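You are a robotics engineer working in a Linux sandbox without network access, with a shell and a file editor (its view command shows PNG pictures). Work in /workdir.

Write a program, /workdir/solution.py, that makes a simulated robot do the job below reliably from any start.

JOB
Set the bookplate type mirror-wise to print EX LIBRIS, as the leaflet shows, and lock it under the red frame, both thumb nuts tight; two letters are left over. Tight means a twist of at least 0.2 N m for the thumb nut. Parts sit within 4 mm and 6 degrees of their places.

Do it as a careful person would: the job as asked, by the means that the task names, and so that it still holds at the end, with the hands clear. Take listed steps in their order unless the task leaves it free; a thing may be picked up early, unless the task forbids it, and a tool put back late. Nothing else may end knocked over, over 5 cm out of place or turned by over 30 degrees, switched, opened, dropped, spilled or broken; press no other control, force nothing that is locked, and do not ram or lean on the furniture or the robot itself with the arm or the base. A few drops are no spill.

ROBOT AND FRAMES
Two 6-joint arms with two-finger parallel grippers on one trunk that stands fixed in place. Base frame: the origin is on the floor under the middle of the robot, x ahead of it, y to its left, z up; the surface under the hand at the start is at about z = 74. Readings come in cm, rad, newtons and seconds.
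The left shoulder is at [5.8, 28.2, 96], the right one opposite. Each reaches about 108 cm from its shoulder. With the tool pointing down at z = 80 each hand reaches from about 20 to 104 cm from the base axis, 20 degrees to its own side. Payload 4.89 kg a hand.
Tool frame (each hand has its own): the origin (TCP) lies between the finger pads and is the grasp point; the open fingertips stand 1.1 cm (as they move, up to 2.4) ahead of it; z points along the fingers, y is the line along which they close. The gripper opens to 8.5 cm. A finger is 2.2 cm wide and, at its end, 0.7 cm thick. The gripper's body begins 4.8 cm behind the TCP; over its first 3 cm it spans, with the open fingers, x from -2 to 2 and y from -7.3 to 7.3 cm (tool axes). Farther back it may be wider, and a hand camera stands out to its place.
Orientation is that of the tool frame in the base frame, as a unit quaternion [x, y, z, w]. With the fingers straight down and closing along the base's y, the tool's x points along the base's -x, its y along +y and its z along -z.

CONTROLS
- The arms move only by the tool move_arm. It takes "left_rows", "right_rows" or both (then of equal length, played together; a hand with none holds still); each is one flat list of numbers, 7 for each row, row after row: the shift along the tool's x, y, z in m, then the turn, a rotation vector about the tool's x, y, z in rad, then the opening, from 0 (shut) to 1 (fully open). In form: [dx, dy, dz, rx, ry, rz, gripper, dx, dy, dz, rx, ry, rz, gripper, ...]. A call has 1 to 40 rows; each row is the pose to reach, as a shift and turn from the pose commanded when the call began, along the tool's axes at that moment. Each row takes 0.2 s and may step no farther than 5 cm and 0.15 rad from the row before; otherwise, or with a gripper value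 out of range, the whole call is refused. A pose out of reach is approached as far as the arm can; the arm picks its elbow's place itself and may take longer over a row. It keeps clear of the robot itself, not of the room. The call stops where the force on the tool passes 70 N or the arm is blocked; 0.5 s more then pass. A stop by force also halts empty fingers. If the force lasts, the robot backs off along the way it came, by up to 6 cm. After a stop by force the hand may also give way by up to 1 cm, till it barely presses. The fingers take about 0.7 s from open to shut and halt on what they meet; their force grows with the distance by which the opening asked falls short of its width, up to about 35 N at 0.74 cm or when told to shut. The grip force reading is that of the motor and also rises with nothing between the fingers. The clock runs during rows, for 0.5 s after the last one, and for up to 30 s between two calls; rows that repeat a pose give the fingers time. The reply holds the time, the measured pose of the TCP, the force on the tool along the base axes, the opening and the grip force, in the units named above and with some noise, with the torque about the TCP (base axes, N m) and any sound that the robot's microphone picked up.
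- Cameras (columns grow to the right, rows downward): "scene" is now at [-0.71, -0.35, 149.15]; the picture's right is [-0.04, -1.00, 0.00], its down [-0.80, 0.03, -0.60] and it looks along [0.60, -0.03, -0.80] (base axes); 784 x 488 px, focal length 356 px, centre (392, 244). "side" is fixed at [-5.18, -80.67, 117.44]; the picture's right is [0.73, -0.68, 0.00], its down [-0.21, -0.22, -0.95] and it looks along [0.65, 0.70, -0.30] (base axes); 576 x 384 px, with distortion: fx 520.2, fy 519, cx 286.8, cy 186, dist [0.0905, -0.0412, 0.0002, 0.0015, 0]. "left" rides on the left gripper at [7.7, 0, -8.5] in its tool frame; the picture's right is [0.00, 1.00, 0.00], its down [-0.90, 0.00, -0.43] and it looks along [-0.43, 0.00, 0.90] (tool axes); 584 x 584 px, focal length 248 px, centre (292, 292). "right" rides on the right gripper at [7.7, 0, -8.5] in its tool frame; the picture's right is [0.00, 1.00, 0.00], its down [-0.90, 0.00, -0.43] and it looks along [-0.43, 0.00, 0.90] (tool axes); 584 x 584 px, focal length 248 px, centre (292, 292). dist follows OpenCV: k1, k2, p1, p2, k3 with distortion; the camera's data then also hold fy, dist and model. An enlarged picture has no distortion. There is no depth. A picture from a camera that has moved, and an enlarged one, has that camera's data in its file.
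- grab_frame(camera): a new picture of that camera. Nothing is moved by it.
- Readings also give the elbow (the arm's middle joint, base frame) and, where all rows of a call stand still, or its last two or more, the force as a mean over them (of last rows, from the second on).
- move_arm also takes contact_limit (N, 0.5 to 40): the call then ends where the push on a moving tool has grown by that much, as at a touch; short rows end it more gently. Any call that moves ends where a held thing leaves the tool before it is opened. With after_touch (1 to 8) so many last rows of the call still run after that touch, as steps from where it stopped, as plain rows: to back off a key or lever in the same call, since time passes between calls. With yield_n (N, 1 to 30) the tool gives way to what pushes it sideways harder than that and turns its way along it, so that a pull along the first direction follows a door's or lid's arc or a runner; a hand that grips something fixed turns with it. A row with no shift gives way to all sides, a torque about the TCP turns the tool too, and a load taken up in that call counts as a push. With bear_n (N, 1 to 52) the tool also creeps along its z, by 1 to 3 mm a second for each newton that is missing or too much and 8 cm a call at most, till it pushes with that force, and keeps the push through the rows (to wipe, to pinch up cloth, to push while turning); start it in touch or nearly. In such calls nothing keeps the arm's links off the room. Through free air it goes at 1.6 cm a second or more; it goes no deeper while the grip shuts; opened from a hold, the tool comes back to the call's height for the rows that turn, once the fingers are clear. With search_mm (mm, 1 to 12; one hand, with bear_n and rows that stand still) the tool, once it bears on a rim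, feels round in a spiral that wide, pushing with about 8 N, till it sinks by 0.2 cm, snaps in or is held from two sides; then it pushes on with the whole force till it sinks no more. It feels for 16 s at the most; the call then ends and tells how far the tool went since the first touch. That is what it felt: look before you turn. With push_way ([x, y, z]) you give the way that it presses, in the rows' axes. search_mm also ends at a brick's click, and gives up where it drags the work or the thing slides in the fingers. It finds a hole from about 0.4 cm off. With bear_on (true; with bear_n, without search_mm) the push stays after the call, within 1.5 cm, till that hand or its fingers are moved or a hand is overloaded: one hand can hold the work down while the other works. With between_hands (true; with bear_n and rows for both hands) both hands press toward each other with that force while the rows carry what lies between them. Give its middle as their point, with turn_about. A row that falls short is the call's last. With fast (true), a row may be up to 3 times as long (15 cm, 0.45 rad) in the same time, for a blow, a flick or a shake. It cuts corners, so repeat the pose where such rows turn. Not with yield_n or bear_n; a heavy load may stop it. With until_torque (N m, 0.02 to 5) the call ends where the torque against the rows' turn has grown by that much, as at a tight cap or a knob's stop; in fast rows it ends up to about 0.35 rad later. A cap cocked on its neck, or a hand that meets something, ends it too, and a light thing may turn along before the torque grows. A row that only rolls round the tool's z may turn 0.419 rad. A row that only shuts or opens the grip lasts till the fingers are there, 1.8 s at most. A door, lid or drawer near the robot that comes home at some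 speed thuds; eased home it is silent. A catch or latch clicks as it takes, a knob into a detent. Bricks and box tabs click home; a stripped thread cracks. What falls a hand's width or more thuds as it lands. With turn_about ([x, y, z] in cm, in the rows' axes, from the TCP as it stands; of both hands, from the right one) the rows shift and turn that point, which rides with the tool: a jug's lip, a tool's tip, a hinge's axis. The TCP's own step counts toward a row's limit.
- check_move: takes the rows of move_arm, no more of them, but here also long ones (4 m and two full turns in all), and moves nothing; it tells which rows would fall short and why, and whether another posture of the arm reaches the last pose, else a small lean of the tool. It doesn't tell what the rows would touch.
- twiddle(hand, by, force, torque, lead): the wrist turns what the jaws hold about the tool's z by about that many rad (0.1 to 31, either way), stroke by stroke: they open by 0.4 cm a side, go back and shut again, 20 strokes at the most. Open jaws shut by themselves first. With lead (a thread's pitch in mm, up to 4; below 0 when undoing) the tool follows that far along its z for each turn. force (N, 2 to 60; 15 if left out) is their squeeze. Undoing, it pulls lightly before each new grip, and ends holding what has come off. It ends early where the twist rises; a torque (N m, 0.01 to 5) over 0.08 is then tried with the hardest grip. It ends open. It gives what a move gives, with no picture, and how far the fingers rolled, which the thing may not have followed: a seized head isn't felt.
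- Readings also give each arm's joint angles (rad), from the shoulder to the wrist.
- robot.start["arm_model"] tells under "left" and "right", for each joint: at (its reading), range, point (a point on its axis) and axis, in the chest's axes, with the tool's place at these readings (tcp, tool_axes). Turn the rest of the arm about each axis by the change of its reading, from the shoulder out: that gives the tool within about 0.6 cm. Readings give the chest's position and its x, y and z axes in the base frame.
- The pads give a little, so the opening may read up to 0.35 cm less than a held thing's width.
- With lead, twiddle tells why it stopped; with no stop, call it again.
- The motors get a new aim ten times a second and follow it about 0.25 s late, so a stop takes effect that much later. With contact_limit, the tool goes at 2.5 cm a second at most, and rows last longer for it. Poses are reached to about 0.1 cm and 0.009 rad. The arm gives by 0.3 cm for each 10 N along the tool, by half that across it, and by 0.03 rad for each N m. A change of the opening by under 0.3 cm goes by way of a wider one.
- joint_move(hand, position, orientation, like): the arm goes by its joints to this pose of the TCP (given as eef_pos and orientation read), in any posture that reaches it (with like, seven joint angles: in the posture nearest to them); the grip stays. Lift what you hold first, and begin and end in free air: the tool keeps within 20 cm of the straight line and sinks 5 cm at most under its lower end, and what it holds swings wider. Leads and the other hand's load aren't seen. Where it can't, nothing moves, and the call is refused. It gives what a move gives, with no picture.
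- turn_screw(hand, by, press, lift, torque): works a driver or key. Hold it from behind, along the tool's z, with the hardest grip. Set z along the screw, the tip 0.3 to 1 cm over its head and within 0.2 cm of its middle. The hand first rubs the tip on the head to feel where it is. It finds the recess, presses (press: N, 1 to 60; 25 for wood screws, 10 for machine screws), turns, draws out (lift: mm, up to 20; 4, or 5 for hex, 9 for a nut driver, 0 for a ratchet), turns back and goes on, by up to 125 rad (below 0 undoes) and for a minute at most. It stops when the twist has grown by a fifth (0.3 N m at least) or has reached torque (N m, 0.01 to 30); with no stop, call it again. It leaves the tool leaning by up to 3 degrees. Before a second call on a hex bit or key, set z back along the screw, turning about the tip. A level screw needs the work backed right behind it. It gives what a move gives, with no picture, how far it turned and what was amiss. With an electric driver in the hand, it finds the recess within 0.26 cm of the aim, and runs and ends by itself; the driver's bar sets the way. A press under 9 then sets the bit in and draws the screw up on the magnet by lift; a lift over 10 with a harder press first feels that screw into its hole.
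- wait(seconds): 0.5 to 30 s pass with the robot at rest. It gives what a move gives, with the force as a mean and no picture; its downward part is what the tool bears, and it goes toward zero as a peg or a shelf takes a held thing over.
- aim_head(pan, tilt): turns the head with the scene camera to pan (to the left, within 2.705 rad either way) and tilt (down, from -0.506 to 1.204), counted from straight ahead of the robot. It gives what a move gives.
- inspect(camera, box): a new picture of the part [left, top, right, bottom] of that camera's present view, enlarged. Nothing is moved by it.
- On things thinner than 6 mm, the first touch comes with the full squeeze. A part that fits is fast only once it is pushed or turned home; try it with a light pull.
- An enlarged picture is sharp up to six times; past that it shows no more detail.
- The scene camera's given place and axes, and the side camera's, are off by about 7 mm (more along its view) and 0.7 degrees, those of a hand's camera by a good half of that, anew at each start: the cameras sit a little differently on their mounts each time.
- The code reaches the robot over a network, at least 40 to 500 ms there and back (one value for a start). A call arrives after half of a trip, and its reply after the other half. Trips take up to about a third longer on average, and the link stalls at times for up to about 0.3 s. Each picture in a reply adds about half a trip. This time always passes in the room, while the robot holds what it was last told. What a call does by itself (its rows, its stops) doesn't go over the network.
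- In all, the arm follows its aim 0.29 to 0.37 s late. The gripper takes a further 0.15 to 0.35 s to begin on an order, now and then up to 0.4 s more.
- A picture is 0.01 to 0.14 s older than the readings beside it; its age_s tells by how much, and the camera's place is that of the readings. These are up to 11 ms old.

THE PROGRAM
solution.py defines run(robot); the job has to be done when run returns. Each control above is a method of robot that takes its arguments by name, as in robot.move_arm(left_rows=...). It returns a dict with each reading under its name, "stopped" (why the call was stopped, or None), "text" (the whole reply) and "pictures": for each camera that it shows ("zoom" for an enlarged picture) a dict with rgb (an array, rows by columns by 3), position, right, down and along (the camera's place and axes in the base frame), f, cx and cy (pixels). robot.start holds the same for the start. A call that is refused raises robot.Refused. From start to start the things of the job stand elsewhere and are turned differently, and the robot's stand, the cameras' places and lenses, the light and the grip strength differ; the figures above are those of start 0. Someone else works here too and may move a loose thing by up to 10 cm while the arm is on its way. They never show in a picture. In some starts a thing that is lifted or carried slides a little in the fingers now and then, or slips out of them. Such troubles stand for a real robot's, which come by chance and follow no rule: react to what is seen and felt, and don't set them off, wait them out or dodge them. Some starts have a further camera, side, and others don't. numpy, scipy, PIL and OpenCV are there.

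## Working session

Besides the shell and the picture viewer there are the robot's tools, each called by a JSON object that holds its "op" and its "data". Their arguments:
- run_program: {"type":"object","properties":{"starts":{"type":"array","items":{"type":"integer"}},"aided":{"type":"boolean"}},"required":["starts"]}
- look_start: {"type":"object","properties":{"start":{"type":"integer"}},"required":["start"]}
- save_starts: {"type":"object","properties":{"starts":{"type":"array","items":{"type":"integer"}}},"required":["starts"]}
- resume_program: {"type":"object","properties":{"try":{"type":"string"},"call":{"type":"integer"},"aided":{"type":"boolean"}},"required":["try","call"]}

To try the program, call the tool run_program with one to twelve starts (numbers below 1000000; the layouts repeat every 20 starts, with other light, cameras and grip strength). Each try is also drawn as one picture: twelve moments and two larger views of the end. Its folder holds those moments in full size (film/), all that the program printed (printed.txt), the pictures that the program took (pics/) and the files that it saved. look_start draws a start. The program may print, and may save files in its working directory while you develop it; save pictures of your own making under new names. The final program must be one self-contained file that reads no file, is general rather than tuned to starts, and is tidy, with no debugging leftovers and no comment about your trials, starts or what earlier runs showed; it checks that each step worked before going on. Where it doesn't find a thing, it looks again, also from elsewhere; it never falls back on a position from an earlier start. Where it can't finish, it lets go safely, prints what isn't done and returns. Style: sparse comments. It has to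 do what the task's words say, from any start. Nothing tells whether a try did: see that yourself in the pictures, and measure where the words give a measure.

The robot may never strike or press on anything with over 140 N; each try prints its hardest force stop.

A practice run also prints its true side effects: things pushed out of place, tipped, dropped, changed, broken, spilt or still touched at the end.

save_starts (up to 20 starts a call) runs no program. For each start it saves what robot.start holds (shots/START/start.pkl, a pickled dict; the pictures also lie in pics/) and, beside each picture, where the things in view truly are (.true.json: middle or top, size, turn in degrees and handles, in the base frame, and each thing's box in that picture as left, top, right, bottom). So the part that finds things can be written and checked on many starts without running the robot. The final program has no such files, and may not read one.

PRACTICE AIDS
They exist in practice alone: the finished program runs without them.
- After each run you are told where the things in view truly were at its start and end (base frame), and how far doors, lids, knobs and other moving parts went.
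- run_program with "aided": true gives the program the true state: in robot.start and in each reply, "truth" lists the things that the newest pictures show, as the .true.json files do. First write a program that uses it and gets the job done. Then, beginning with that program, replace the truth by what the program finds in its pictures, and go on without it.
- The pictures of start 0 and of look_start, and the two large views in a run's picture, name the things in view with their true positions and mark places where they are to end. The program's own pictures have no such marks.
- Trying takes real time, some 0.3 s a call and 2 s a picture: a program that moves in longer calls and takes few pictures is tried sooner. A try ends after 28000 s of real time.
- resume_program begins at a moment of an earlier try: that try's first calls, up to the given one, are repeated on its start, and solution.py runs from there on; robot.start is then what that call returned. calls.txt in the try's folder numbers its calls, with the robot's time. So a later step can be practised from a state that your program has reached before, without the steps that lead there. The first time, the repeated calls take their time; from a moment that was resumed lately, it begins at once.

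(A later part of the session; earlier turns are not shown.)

```bash
cd /workdir; ls -la . dev my runs | head -120; cat dev/base.py; cat dev/ba.py; cat dev/bedfit.py; cat dev/sheet.py
```

```text
.:
total 40
drwxr-xr-x  8 agent agent 4096 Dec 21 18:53 .
drwxr-xr-x 22 root  root  4096 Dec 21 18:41 ..
drwxr-xr-x  2 agent agent 4096 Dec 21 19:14 dev
drwxr-xr-x  2 agent agent 4096 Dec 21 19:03 my
drwxr-xr-x  2 agent agent 4096 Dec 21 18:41 pics
drwxr-xr-x  7 agent agent 4096 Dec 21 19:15 runs
drwxr-xr-x 22 agent agent 4096 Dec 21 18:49 shots
-rw-r--r--  1 agent agent 5416 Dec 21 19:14 solution.py
drwxr-xr-x  3 agent agent 4096 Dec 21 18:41 start0

dev:
total 28
drwxr-xr-x 2 agent agent 4096 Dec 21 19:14 .
drwxr-xr-x 8 agent agent 4096 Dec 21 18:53 ..
-rw-r--r-- 1 agent agent 1243 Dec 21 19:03 ba.py
-rw-r--r-- 1 agent agent 2438 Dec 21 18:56 base.py
-rw-r--r-- 1 agent agent 2892 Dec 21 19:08 bedfit.py
-rw-r--r-- 1 agent agent  684 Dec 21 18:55 sheet.py

my:
total 20404
drwxr-xr-x 2 agent agent    4096 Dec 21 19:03 .
drwxr-xr-x 8 agent agent    4096 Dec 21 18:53 ..
-rw-r--r-- 1 agent agent 1942413 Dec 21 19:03 be.png
-rw-r--r-- 1 agent agent 2291322 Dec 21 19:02 fr.png
-rw-r--r-- 1 agent agent 2100873 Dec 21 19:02 obl.png
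-rw-r--r-- 1 agent agent 3376554 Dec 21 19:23 s.png
-rw-r--r-- 1 agent agent 1774502 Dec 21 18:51 scenes0.png
-rw-r--r-- 1 agent agent 1761533 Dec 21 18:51 scenes12.png
-rw-r--r-- 1 agent agent 1846974 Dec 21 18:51 scenes16.png
-rw-r--r-- 1 agent agent 1768984 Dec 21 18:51 scenes4.png
-rw-r--r-- 1 agent agent 1842771 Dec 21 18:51 scenes8.png
-rw-r--r-- 1 agent agent 2160412 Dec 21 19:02 tops.png

runs:
total 28
drwxr-xr-x 7 agent agent 4096 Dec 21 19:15 .
drwxr-xr-x 8 agent agent 4096 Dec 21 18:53 ..
drwxr-xr-x 4 agent agent 4096 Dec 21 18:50 002_start0
drwxr-xr-x 4 agent agent 4096 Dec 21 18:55 003_start0
drwxr-xr-x 4 agent agent 4096 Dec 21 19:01 004_start0
drwxr-xr-x 4 agent agent 4096 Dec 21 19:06 005_start0
drwxr-xr-x 4 agent agent 4096 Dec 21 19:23 006_start0
import time, pickle
import numpy as np
from scipy.spatial.transform import Rotation as Rot

def Rz(a): return Rot.from_rotvec([0,0,a]).as_matrix()
def Ry(a): return Rot.from_rotvec([0,a,0]).as_matrix()
def Rx(a): return Rot.from_rotvec([a,0,0]).as_matrix()
DOWN=np.diag([-1.,1,-1])
class Bot:
    def __init__(s,robot):
        s.r=robot; s.last=robot.start; s.grip={'left':1.,'right':1.}; s.log=[]
    def pose(s,h):
        return np.array(s.last[h+'_eef_pos'],float),Rot.from_quat(s.last[h+'_orientation']).as_matrix()
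    def go(s,h,p,R=None,grip=None,step=4.5,hold=1,**kw):
        p0,R0=s.pose(h)
        if R is None:R=R0
        if grip is not None: s.grip[h]=grip
        d=R0.T@(np.array(p)-p0); w=Rot.from_matrix(R0.T@R).as_rotvec()
        n=int(max(1,np.ceil(np.linalg.norm(d)/step),np.ceil(np.linalg.norm(w)/0.14)))
        rows=[]
        for i in list(range(1,n+1))+[n]*hold:
            rows+=list(d*i/n/100)+list(w*i/n)+[s.grip[h]]
        t=time.time()
        s.last=s.r.move_arm(**{h+'_rows':[float(x) for x in rows]},**kw)
        p1,R1=s.pose(h)
        print(h,'go',np.round(p,2),'err',np.round(p1-p,3),np.round(Rot.from_matrix(R1@R.T).as_rotvec(),4),'stop',s.last['stopped'],'w',s.last[h+'_grip_width'],'F',s.last[h+'_force'],'t',s.last['t'],'real %.1f'%(time.time()-t))
        return s.last
    def snap(s,cam,box=None,tag=''):
        t=time.time()
        r=s.r.grab_frame(camera=cam) if box is None else s.r.inspect(camera=cam,box=[int(b) for b in box])
        pic=r['pictures']['zoom' if box is not None else cam]
        d=dict(pic); d['tag']=tag; d['cam']=cam; d['truth']=r.get('truth')
        if cam in('left','right'): d['tool']=s.pose(cam); d['width']=s.last[cam+'_grip_width']
        s.log.append(d)
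        return pic
    def save(s,name='log.pkl'):
        pickle.dump(s.log,open(name,'wb'))
CAMP=np.array([7.7,0,-8.5]); CAMA=np.array([-0.43,0,0.903])
def look_pose(target,dist,yaw,tilt=0.):
    R=Rz(yaw)@Ry(tilt)@DOWN
    return np.array(target)-R@(CAMP+dist*CAMA),R
CR=np.array([[0,1,0],[-0.9032,0,-0.4293],[-0.4293,0,0.9032]])
def hand_px(b,h,X):
    p,R=b.pose(h); v=CR@(R.T@(np.array(X)-p)-CAMP)
    return 292+248.4*v[:2]/v[2], v[2]
def zoom_on(b,h,X,rad,tag=''):
    u,z=hand_px(b,h,X); r=max(248.4*rad/z,40)
    u=np.clip(u,r,584-r)
    return b.snap(h,[u[0]-r,u[1]-r,u[0]+r,u[1]+r],tag)
def cam_pose(cam_at,yaw,tilt=0.):
    R=Rz(yaw)@Ry(tilt)@DOWN
    return np.array(cam_at)-R@CAMP,R
import pickle,sys,numpy as np,cv2
from scipy.spatial.transform import Rotation as Rot
from scipy.optimize import least_squares
class V:
    def __init__(s,d):
        s.d=d; s.rgb=d['rgb']; R=np.array([d['right'],d['down'],d['along']],float)
        u,_,vt=np.linalg.svd(R); s.R0=u@vt; s.p0=np.array(d['position'],float); s.f=d['f']; s.c=np.array([d['cx'],d['cy']])-0.5
    def pose(s,fix): return Rot.from_rotvec(fix[3:6]).as_matrix()@s.R0, s.p0+s.R0.T@fix[:3]
    def proj(s,X,fix):
        R,p=s.pose(fix); v=(X-p)@R.T
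        return s.c+s.f*(1+(fix[6] if len(fix)>6 else 0))*v[...,:2]/v[...,2:]
    def ray(s,u,fix):
        R,p=s.pose(fix); u=np.asarray(u,float); d=np.concatenate([(u-s.c)/s.f,np.ones(u.shape[:-1]+(1,))],-1)@R
        return p,d/np.linalg.norm(d,axis=-1,keepdims=True)
def tri(vs,us,fix):
    A=np.zeros((3,3));b=np.zeros(3)
    for v,u in zip(vs,us):
        p,d=v.ray(u,fix); M=np.eye(3)-np.outer(d,d); A+=M; b+=M@p
    return np.linalg.solve(A,b)
def rectify(v,fix,O,ex,ey,w,h,res):
    gx,gy=np.meshgrid((np.arange(int(w*res))+.5)/res-w/2,(np.arange(int(h*res))+.5)/res-h/2)
    X=O+gx[...,None]*ex+gy[...,None]*ey
    u=v.proj(X,fix).astype(np.float32)
    return cv2.remap(v.rgb,u[...,0],u[...,1],cv2.INTER_CUBIC)
import sys; sys.path.insert(0,'dev')
from ba import *
from scipy.ndimage import map_coordinates,gaussian_filter
np.set_printoptions(suppress=True,precision=4,linewidth=200)
def Rz(a): return Rot.from_rotvec([0,0,a]).as_matrix()
S0=np.array([[a,b,c] for a in(-1,1) for b in(-1,1) for c in(0,1)],float)
def world(x,S): return (S*x[4:7])@Rz(x[3]).T+x[:3]
def sil(x,v,fix):
    u=v.proj(world(x,S0),fix)
    hull=cv2.convexHull(u.astype(np.float32),returnPoints=False)[:,0]
    out=[]
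    for i,j in zip(hull,np.roll(hull,-1)):
        n=int(np.linalg.norm(u[i]-u[j])/6)
        if n<3: continue
        t=u[j]-u[i]; t/=np.linalg.norm(t); nn=np.array([t[1],-t[0]])
        if nn@(u[i]-u.mean(0))<0: nn=-nn
        for k in range(1,n): out.append((S0[i]+(S0[j]-S0[i])*k/n,nn))
    return np.array([o[0] for o in out]),np.array([o[1] for o in out])
def fit(vs,x,free=np.ones(14,bool)):
    for v in vs: v.g=gaussian_filter(v.rgb.astype(float).mean(2),0.8)
    fix=np.zeros(7)
    for it,rng in enumerate([30,20,10,5,3,3]):
        obs=[]
        for v in vs:
            S,N=sil(x,v,fix); u=v.proj(world(x,S),fix)
            k=(u>rng+2).all(1)&(u<582-rng).all(1); S,N,u=S[k],N[k],u[k]
            t=np.arange(-rng,rng+.1,0.5); q=u[:,None]+t[None,:,None]*N[:,None]
            g=np.gradient(map_coordinates(v.g,[q[...,1],q[...,0]],order=3),axis=1)
            i=np.clip(g.argmax(1),1,len(t)-2); r=np.arange(len(i))
            a,b,c=g[r,i-1],g[r,i],g[r,i+1]; off=t[i]+0.5*np.clip(0.5*(a-c)/(a-2*b+c-1e-9),-1,1)
            k=b>2
            obs.append((S[k],N[k],(u+off[:,None]*N)[k]))
        p0=np.r_[x,fix]
        def res(q):
            p=p0.copy(); p[free]=q
            return np.concatenate([((v.proj(world(p[:7],S),p[7:])-m)*N).sum(1) for v,(S,N,m) in zip(vs,obs)])
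        r=least_squares(res,p0[free],loss='cauchy',f_scale=max(rng/6,0.5),x_scale=np.array([1,1,1,.05,1,1,1,1,1,1,.05,.05,.05,.05])[free])
        p0[free]=r.x; x,fix=p0[:7],p0[7:]
    print(x,fix,np.median(abs(r.fun)))
    print([round(float(np.median(abs(((v.proj(world(x,S),fix)-m)*N).sum(1)))),2) for v,(S,N,m) in zip(vs,obs)])
    return x,fix,obs
CR=np.array([[0,1,0],[-0.9032,0,-0.4293],[-0.4293,0,0.9032]])
def retool(v):
    v.p0=v.d['tool'][0]+(v.R0.T@CR)@np.array([7.69,0,-8.5]); return v
if __name__=='__main__':
    x0=np.array([51.5,-9.8,74,np.radians(2),11.6,3.5,1.8]); fr=np.ones(14,bool); fr[13]=0
    L=pickle.load(open('runs/005_start0/log.pkl','rb'))
    L4=pickle.load(open('runs/004_start0/log.pkl','rb'))
    for tag in('bed0','bed1'):
        print(tag); fit([V(d) for d in L if d['tag']==tag],x0,fr)
        fit([retool(V(d)) for d in L if d['tag']==tag],x0,fr)
    print('all'); x,fix,obs=fit([retool(V(d)) for d in L+L4 if d['tag'] in('bed','bed end','bed1')],x0,fr)
    fit([V(d) for d in L+L4 if d['tag'] in('bed','bed end','bed1')],x0,fr)
    pickle.dump((x,fix),open('/tmp/bedfit.pkl','wb'))
import sys,numpy as np
from PIL import Image
def sheet(ims,cols,out,scale=1):
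    ims=[np.array(Image.open(i).convert('RGB')) if isinstance(i,str) else i for i in ims]
    h=max(i.shape[0] for i in ims); w=max(i.shape[1] for i in ims)
    rows=(len(ims)+cols-1)//cols
    S=np.zeros((rows*h,cols*w,3),np.uint8)
    for k,i in enumerate(ims):
        if i.ndim==2: i=np.dstack([i]*3)
        S[k//cols*h:k//cols*h+i.shape[0],k%cols*w:k%cols*w+i.shape[1]]=i
    im=Image.fromarray(S)
    if scale!=1: im=im.resize((int(im.width*scale),int(im.height*scale)),Image.LANCZOS)
    im.save(out)
if __name__=='__main__':
    sheet(sys.argv[4:],int(sys.argv[2]),sys.argv[1],float(sys.argv[3]))
```

View /workdir/my/s.png

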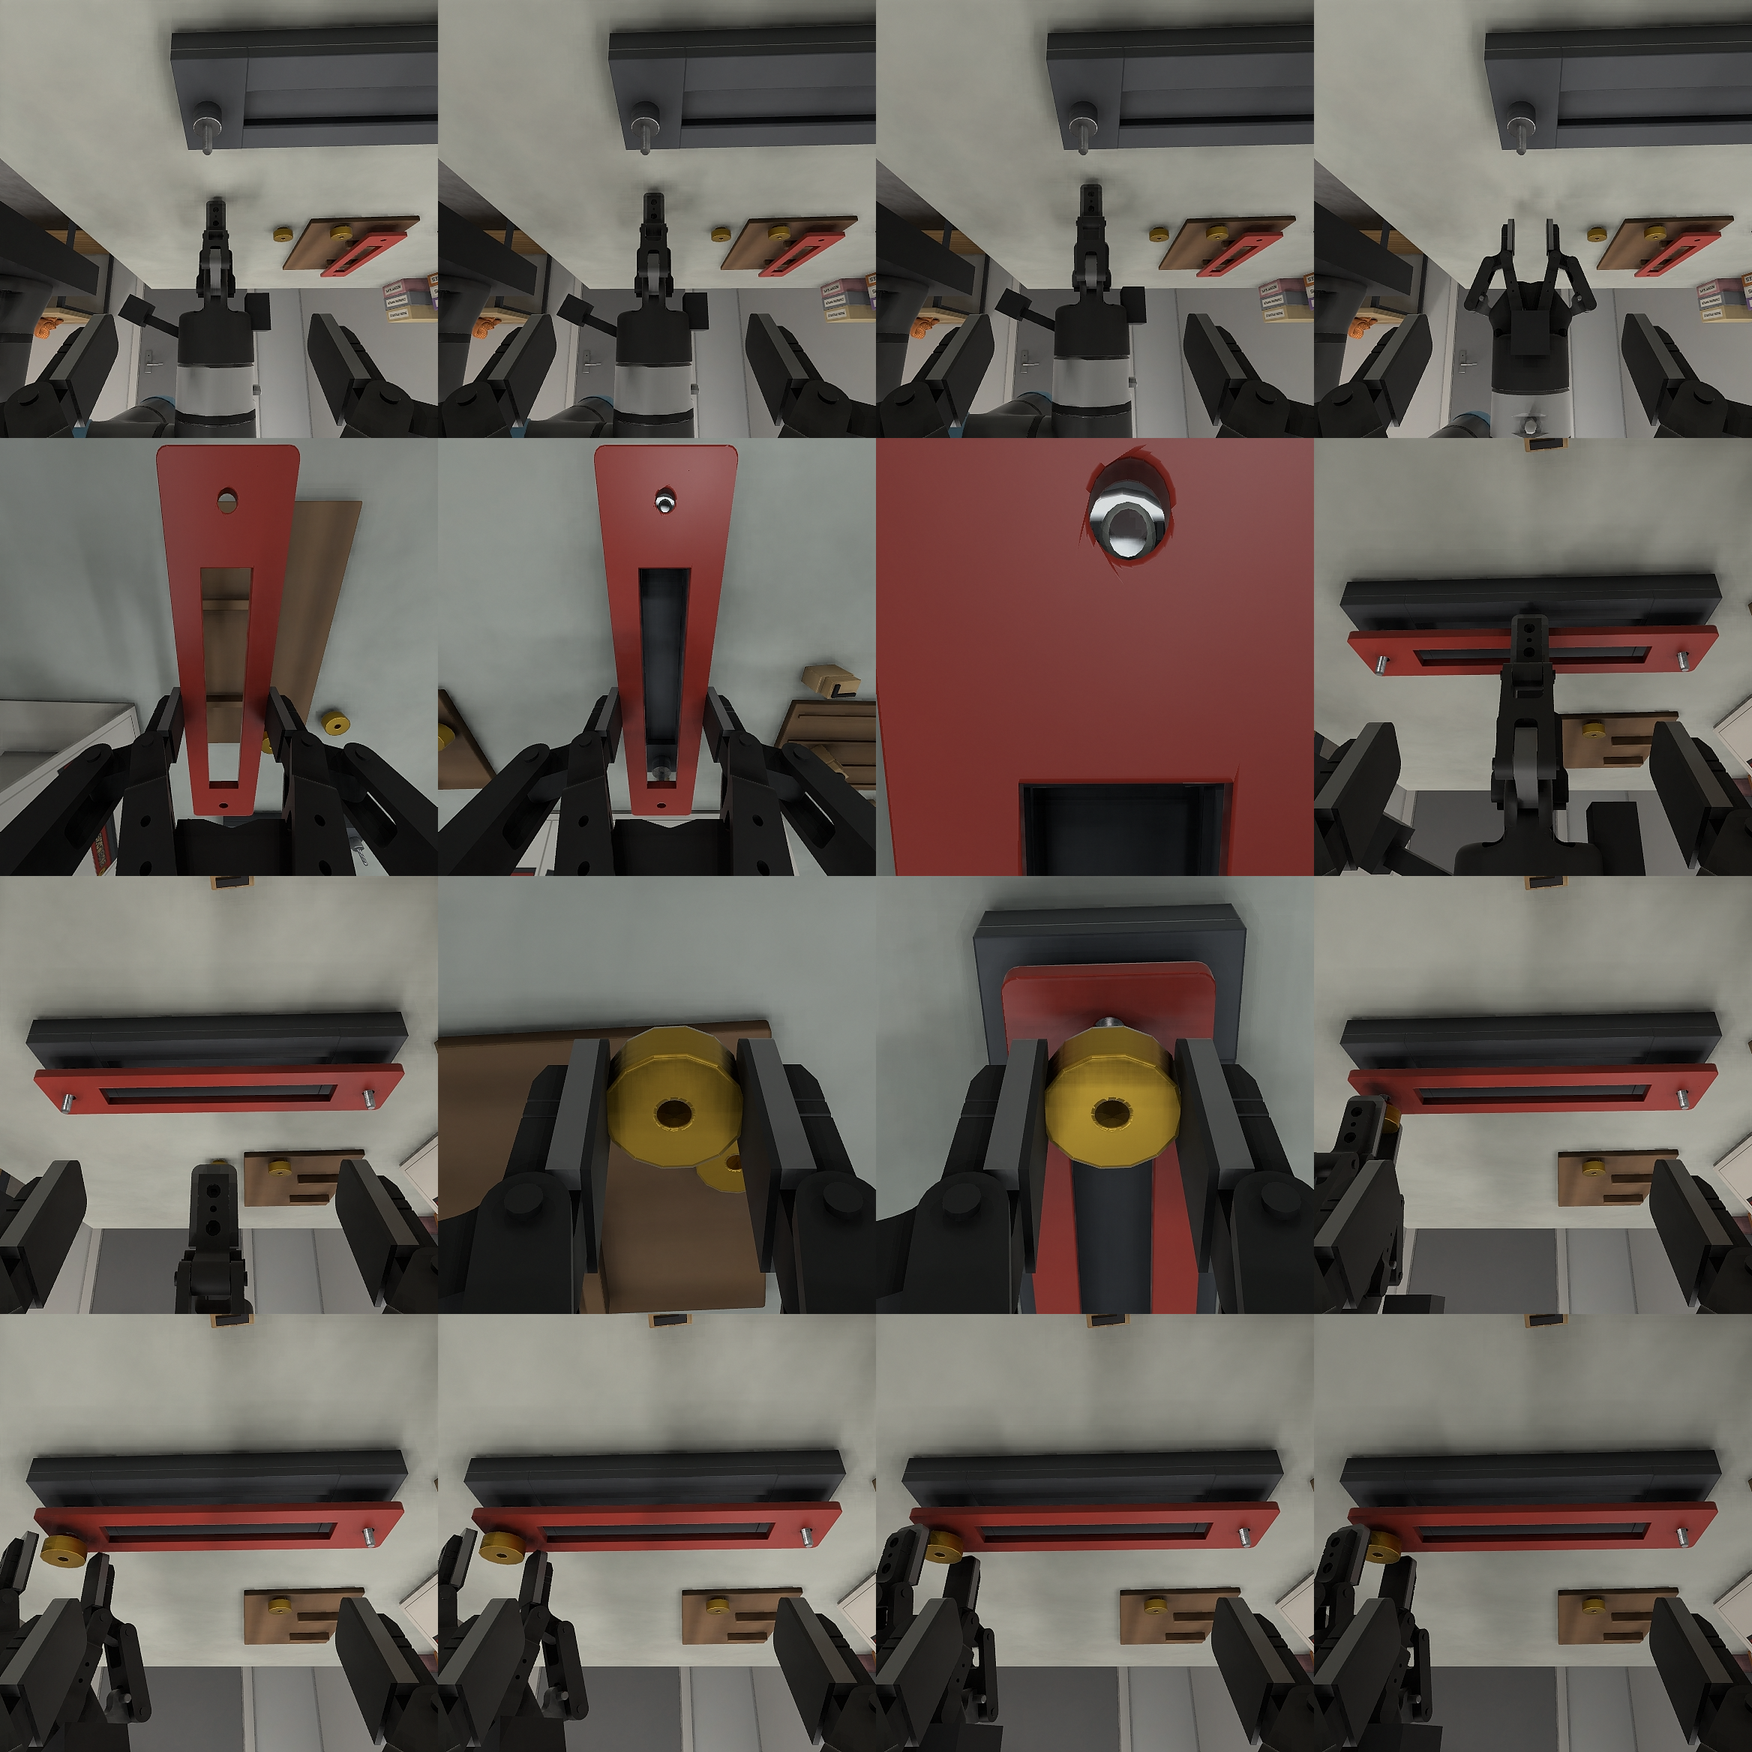

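View /workdir/start0/pics/000_scene.png

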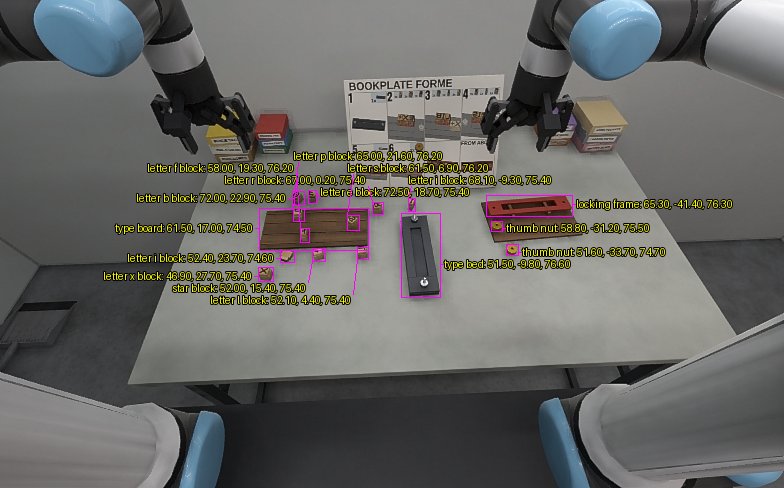

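View /workdir/my/obl.png

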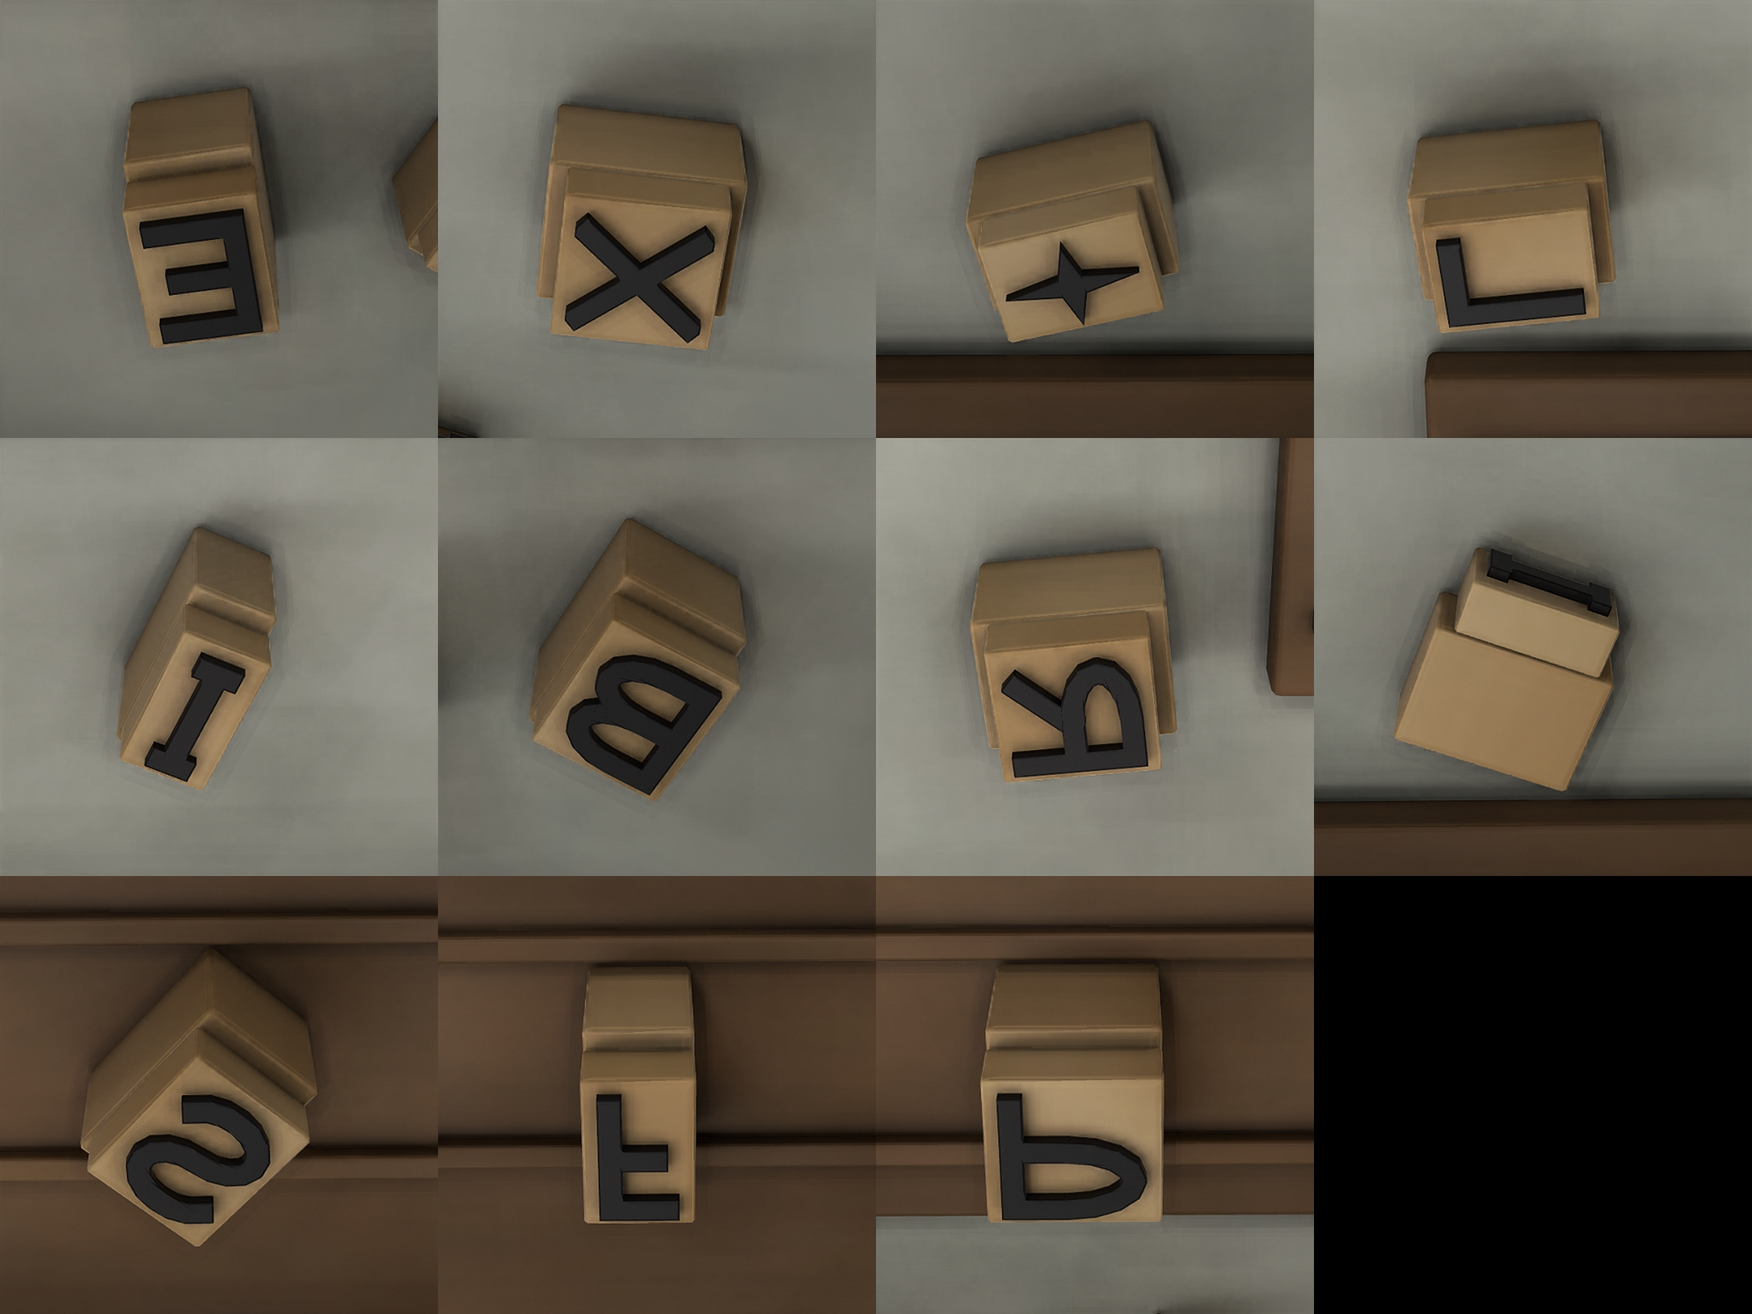

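```bash
cd /workdir; cat /tmp/g.py; cat solution.py | sed -n 45,200p; python3 -c "
import json;d=json.load(open('shots/5/pics/'+sorted(__import__('os').listdir('shots/5/pics'))[0]));print(d)"; ls shots/5/pics; python3 -c "
import json;d=json.load(open('shots/5/pics/000_scene.true.json'));print(json.dumps(d)[:2500])"
```

```text
import sys; sys.path.insert(0,'dev')
from bedfit import *
from sheet import sheet
L=pickle.load(open('runs/004_start0/log.pkl','rb'))
T=[t for t in pickle.load(open('shots/0/start.pkl','rb')).get('truth',[])] or None
import json
T=[t for t in json.load(open('shots/0/pics/000_scene.true.json'))['things'] if 'block' in t['name']]
vs=[retool(V(d)) for d in L[:33]]
# centroid of the dark glyph in three views against the true top centre gives a rough camera fix
def dark(v):
    g=cv2.GaussianBlur(v.rgb,(0,0),1.5).astype(float)
    m=((g.max(2)<62)&(abs(g[...,0]-g[...,2])<8)).astype(np.uint8)
    n,lab,st,ce=cv2.connectedComponentsWithStats(m)
    k=1+np.argmax(st[1:,4]/(1+np.linalg.norm(ce[1:]-292,axis=1)/100)**2); return lab==k,ce[k]
idx=[1,2,4,8]
def res(f):
    out=[]
    for i in idx:
        t=T[i]; X=np.array([*t['centre'][:2],t['foot_top_z'][1]-0.0])
        for j in range(3): out.append(vs[3*i+j].proj(X-[0,0,0.04*(j>0)],f)-C[3*i+j])
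    return np.r_[np.ravel(out),f[3:]*2000]
C={3*i+j:dark(vs[3*i+j])[1] for i in idx for j in range(3)}
r=least_squares(res,np.zeros(6)); fix=r.x; print(fix,np.std(r.fun))
pickle.dump(fix,open('/tmp/lfix.pkl','wb'))
ims=[]
for i,t in enumerate(T):
    a=np.radians(t['yaw']); ex=np.array([np.cos(a),np.sin(a),0]); ey=np.array([-ex[1],ex[0],0])
    if t['tilt']: 
        a=np.radians(-23); ex=np.array([np.cos(a),np.sin(a),0]); ey=np.array([-ex[1],ex[0],0])
    ims.append(rectify(vs[3*i],fix,np.array([*t['centre'][:2],t['foot_top_z'][1]]),ex,-ey,3.2,3.2,125))
sheet(ims,4,'my/s.png')
    return 292+248.4*v[:2]/v[2], v[2]
def zoom_on(b,h,X,rad,tag=''):
    u,z=hand_px(b,h,X); r=max(248.4*rad/z,40)
    u=np.clip(u,r,584-r)
    return b.snap(h,[u[0]-r,u[1]-r,u[0]+r,u[1]+r],tag)
def cam_pose(cam_at,yaw,tilt=0.):
    R=Rz(yaw)@Ry(tilt)@DOWN
    return np.array(cam_at)-R@CAMP,R
def fine(b,h,p,R,tol=0.05,n=4):
    b.go(h,p,R,hold=3)
    for i in range(n):
        q,Q=b.pose(h)
        if np.linalg.norm((q-p)[:2])<tol and np.linalg.norm(Rot.from_matrix(Q@R.T).as_rotvec())<0.004: break
        b.go(h,p,R,hold=2)
def rel(b,h,d,n=1,hold=1,grip=None,**kw):
    if grip is not None: b.grip[h]=grip
    rows=[]
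    for i in list(range(1,n+1))+[n]*hold: rows+=[d[0]*i/n/100,d[1]*i/n/100,d[2]*i/n/100,0,0,0,b.grip[h]]
    t0=b.last['t']
    b.last=b.r.move_arm(**{h+'_rows':rows},**kw); tell(b,h,'rel %s %s'%(d,kw))
def tell(b,h,tag):
    r=b.last
    extra=[l for l in r['text'].split('\n') if not l.startswith(('t:','left_','right_','chest','head','left joints','right joints'))]
    print(tag,'t',r['t'],r[h+'_eef_pos'],r[h+'_orientation'],'F',r[h+'_force'],'M',r[h+'_moment'],'w',r[h+'_grip_width'],r[h+'_grasp_force'],'j6',r[h+'_joint angles'][6],r['stopped'],extra)
def run(robot):
    b=Bot(robot); h='right'
    b.go('left',*look_pose([42,-25,82],30,-1.57,-0.85))
    for g in(0.,0.42,0.8):
        b.go(h,[42,-25,78],DOWN,grip=g,hold=4); rel(b,h,[0,0,3],n=15,contact_limit=4); rel(b,h,[0,0,-0.5]); 
        b.snap('left',[100,60,484,444],'grip')
    b.go(h,[42,-25,79],Rz(1.57)@DOWN,grip=0.42,hold=4); b.snap('left',[100,60,484,444],'grip')
    b.go('left',*look_pose([51.5,-9.8,78],24,-1.57,-0.6))
    A=np.array([65.7832,-51.2974]);B=np.array([64.6343,-31.5621]); c=(A+B)/2; a=np.arctan2(*(B-A)[::-1])
    R=Rz(a)@DOWN
    b.go(h,[42,-25,86],DOWN)
    b.go(h,[*c,84],R,grip=0.8); fine(b,h,np.array([*c,77.5]),R)
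    rel(b,h,[0,0,0],hold=4,grip=0); rel(b,h,[0,0,-6],n=3,hold=3); b.snap('right',None,'frame held')
    bed=np.array([51.457,-9.836]); R=Rz(0.0305)@DOWN
    b.go(h,[*bed,84],R,step=3); fine(b,h,np.array([*bed,81]),R); b.snap('right',None,'frame over'); b.snap('right',[220,60,364,204],'frame over')
    rel(b,h,[0,0,3],n=15,contact_limit=8); b.snap('left',[146,146,438,438],'frame down')
    b.last=robot.wait(seconds=0.5); tell(b,h,'wait')
    rel(b,h,[0,0,0],hold=3,grip=0.8); rel(b,h,[0,0,-7],n=3); b.snap('left',[146,146,438,438],'frame down')
    N=np.array([51.571,-33.673])
    b.go(h,[*N,84],DOWN,grip=0.55); fine(b,h,np.array([*N,76.75]),DOWN)
    rel(b,h,[0,0,0],hold=4,grip=0); rel(b,h,[0,0,-7],n=3,hold=3); b.snap('right',[200,260,384,444],'nut held')
    S=bed-9.9*np.array([np.cos(0.0305),np.sin(0.0305)])
    b.go(h,[*S,84],DOWN,step=3); fine(b,h,np.array([*S,82.2]),DOWN); b.snap('right',[200,260,384,444],'nut over')
    rel(b,h,[0,0,2],n=15,contact_limit=5); b.snap('left',[146,146,438,438],'nut down')
    b.last=robot.wait(seconds=0.5); tell(b,h,'wait')
    for i in range(4):
        t=time.time()
        b.last=robot.twiddle(hand=h,by=20,lead=1.0,torque=0.3); tell(b,h,'twiddle %.0f'%(time.time()-t)); b.snap('left',[146,146,438,438],'nut down')
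        print([x for x in b.last.get('truth',[]) if 'nut' in x['name'] or 'bed' in x['name']], [k for k in b.last if not k.startswith(('left_','right_'))])
    b.save()
{'position': [58.52, 22.06, 108.68], 'right': [0.0008, 1.0, 0.0005], 'down': [0.9025, -0.001, 0.4307], 'along': [0.4307, 0.0002, -0.9025], 'f': 248.4, 'cx': 292.0, 'cy': 292.0, 'age_s': 0.032}
000_left.json
000_left.png
000_left.true.json
000_right.json
000_right.png
000_right.true.json
000_scene.json
000_scene.png
000_scene.true.json
000_side.json
000_side.png
000_side.true.json
{"time_s": 0.0, "things": [{"name": "type bed", "centre": [57.0, -3.1, 76.6], "size": [23.2, 7.0, 5.1], "yaw": -16.0, "tilt": 0, "foot_top_z": [74.0, 79.1], "box": [378, 218, 424, 296]}, {"name": "letter e block", "centre": [49.5, 41.2, 75.4], "size": [1.7, 2.6, 2.9], "yaw": -11.0, "tilt": 0, "foot_top_z": [74.0, 76.9], "box": [221, 275, 236, 288]}, {"name": "letter x block", "centre": [47.3, 13.9, 75.4], "size": [2.1, 2.6, 2.9], "yaw": 33.0, "tilt": 0, "foot_top_z": [74.0, 76.9], "box": [329, 279, 342, 295]}, {"name": "star block", "centre": [70.6, 15.4, 75.3], "size": [1.5, 2.6, 2.9], "yaw": 99.0, "tilt": 90, "foot_top_z": [74.0, 76.6], "box": [334, 214, 341, 226]}, {"name": "letter l block", "centre": [74.8, 31.1, 75.4], "size": [1.6, 2.6, 2.9], "yaw": -38.0, "tilt": 0, "foot_top_z": [74.0, 76.9], "box": [281, 204, 292, 216]}, {"name": "letter i block", "centre": [47.7, 7.7, 75.4], "size": [1.2, 2.6, 2.9], "yaw": -62.0, "tilt": 0, "foot_top_z": [74.0, 76.9], "box": [356, 278, 365, 293]}, {"name": "letter b block", "centre": [61.6, 45.1, 75.4], "size": [1.9, 2.6, 2.9], "yaw": 60.0, "tilt": 0, "foot_top_z": [74.0, 76.9], "box": [219, 238, 234, 252]}, {"name": "letter r block", "centre": [47.9, 35.2, 75.4], "size": [2.0, 2.6, 2.9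], "yaw": -148.0, "tilt": 0, "foot_top_z": [74.0, 76.9], "box": [243, 279, 258, 295]}, {"name": "letter i block", "centre": [54.6, 5.0, 74.6], "size": [1.2, 2.6, 2.9], "yaw": -103.0, "tilt": 90, "foot_top_z": [74.0, 75.2], "box": [365, 259, 378, 270]}, {"name": "letter s block", "centre": [65.8, -14.7, 75.4], "size": [1.8, 2.6, 2.9], "yaw": -31.0, "tilt": 0, "foot_top_z": [74.0, 76.9], "box": [437, 223, 448, 236]}, {"name": "locking frame", "centre": [65.4, -37.1, 76.3], "size": [22.8, 5.0, 0.6], "yaw": -87.0, "tilt": 0, "foot_top_z": [76.0, 76.6], "box": [481, 218, 566, 237]}, {"name": "thumb nut", "centre": [58.6, -16.0, 74.7], "size": [2.8, 2.8, 1.5], "yaw": -113.0, "tilt": 0, "foot_top_z": [74.0, 75.5], "box": [445, 245, 455, 256]}, {"name": "thumb nut", "centre": [51.6, -34.7, 74.7], "size": [2.8, 2.8, 1.5], "yaw": 49.0, "tilt": 0, "foot_top_z": [74.0, 75.5], "box": [520, 265, 532, 276]}, {"name": "letter p block", "centre": [65.0, 26.6, 76.2], "size": [2.2, 2.6, 2.9], "yaw": -90.0, "tilt": 0, "foot_top_z": [74.8, 77.7], "box": [290, 226, 301, 239]}, {"name": "letter f block", "centre": [58.0, 24.3, 76.2], "size": [1.4, 2.6, 2.9], "yaw": -90.0, "tilt": 0, "foot_top_z": [74.8, 77.7], "box": [295, 246, 304, 259]}, {"name": "type
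```

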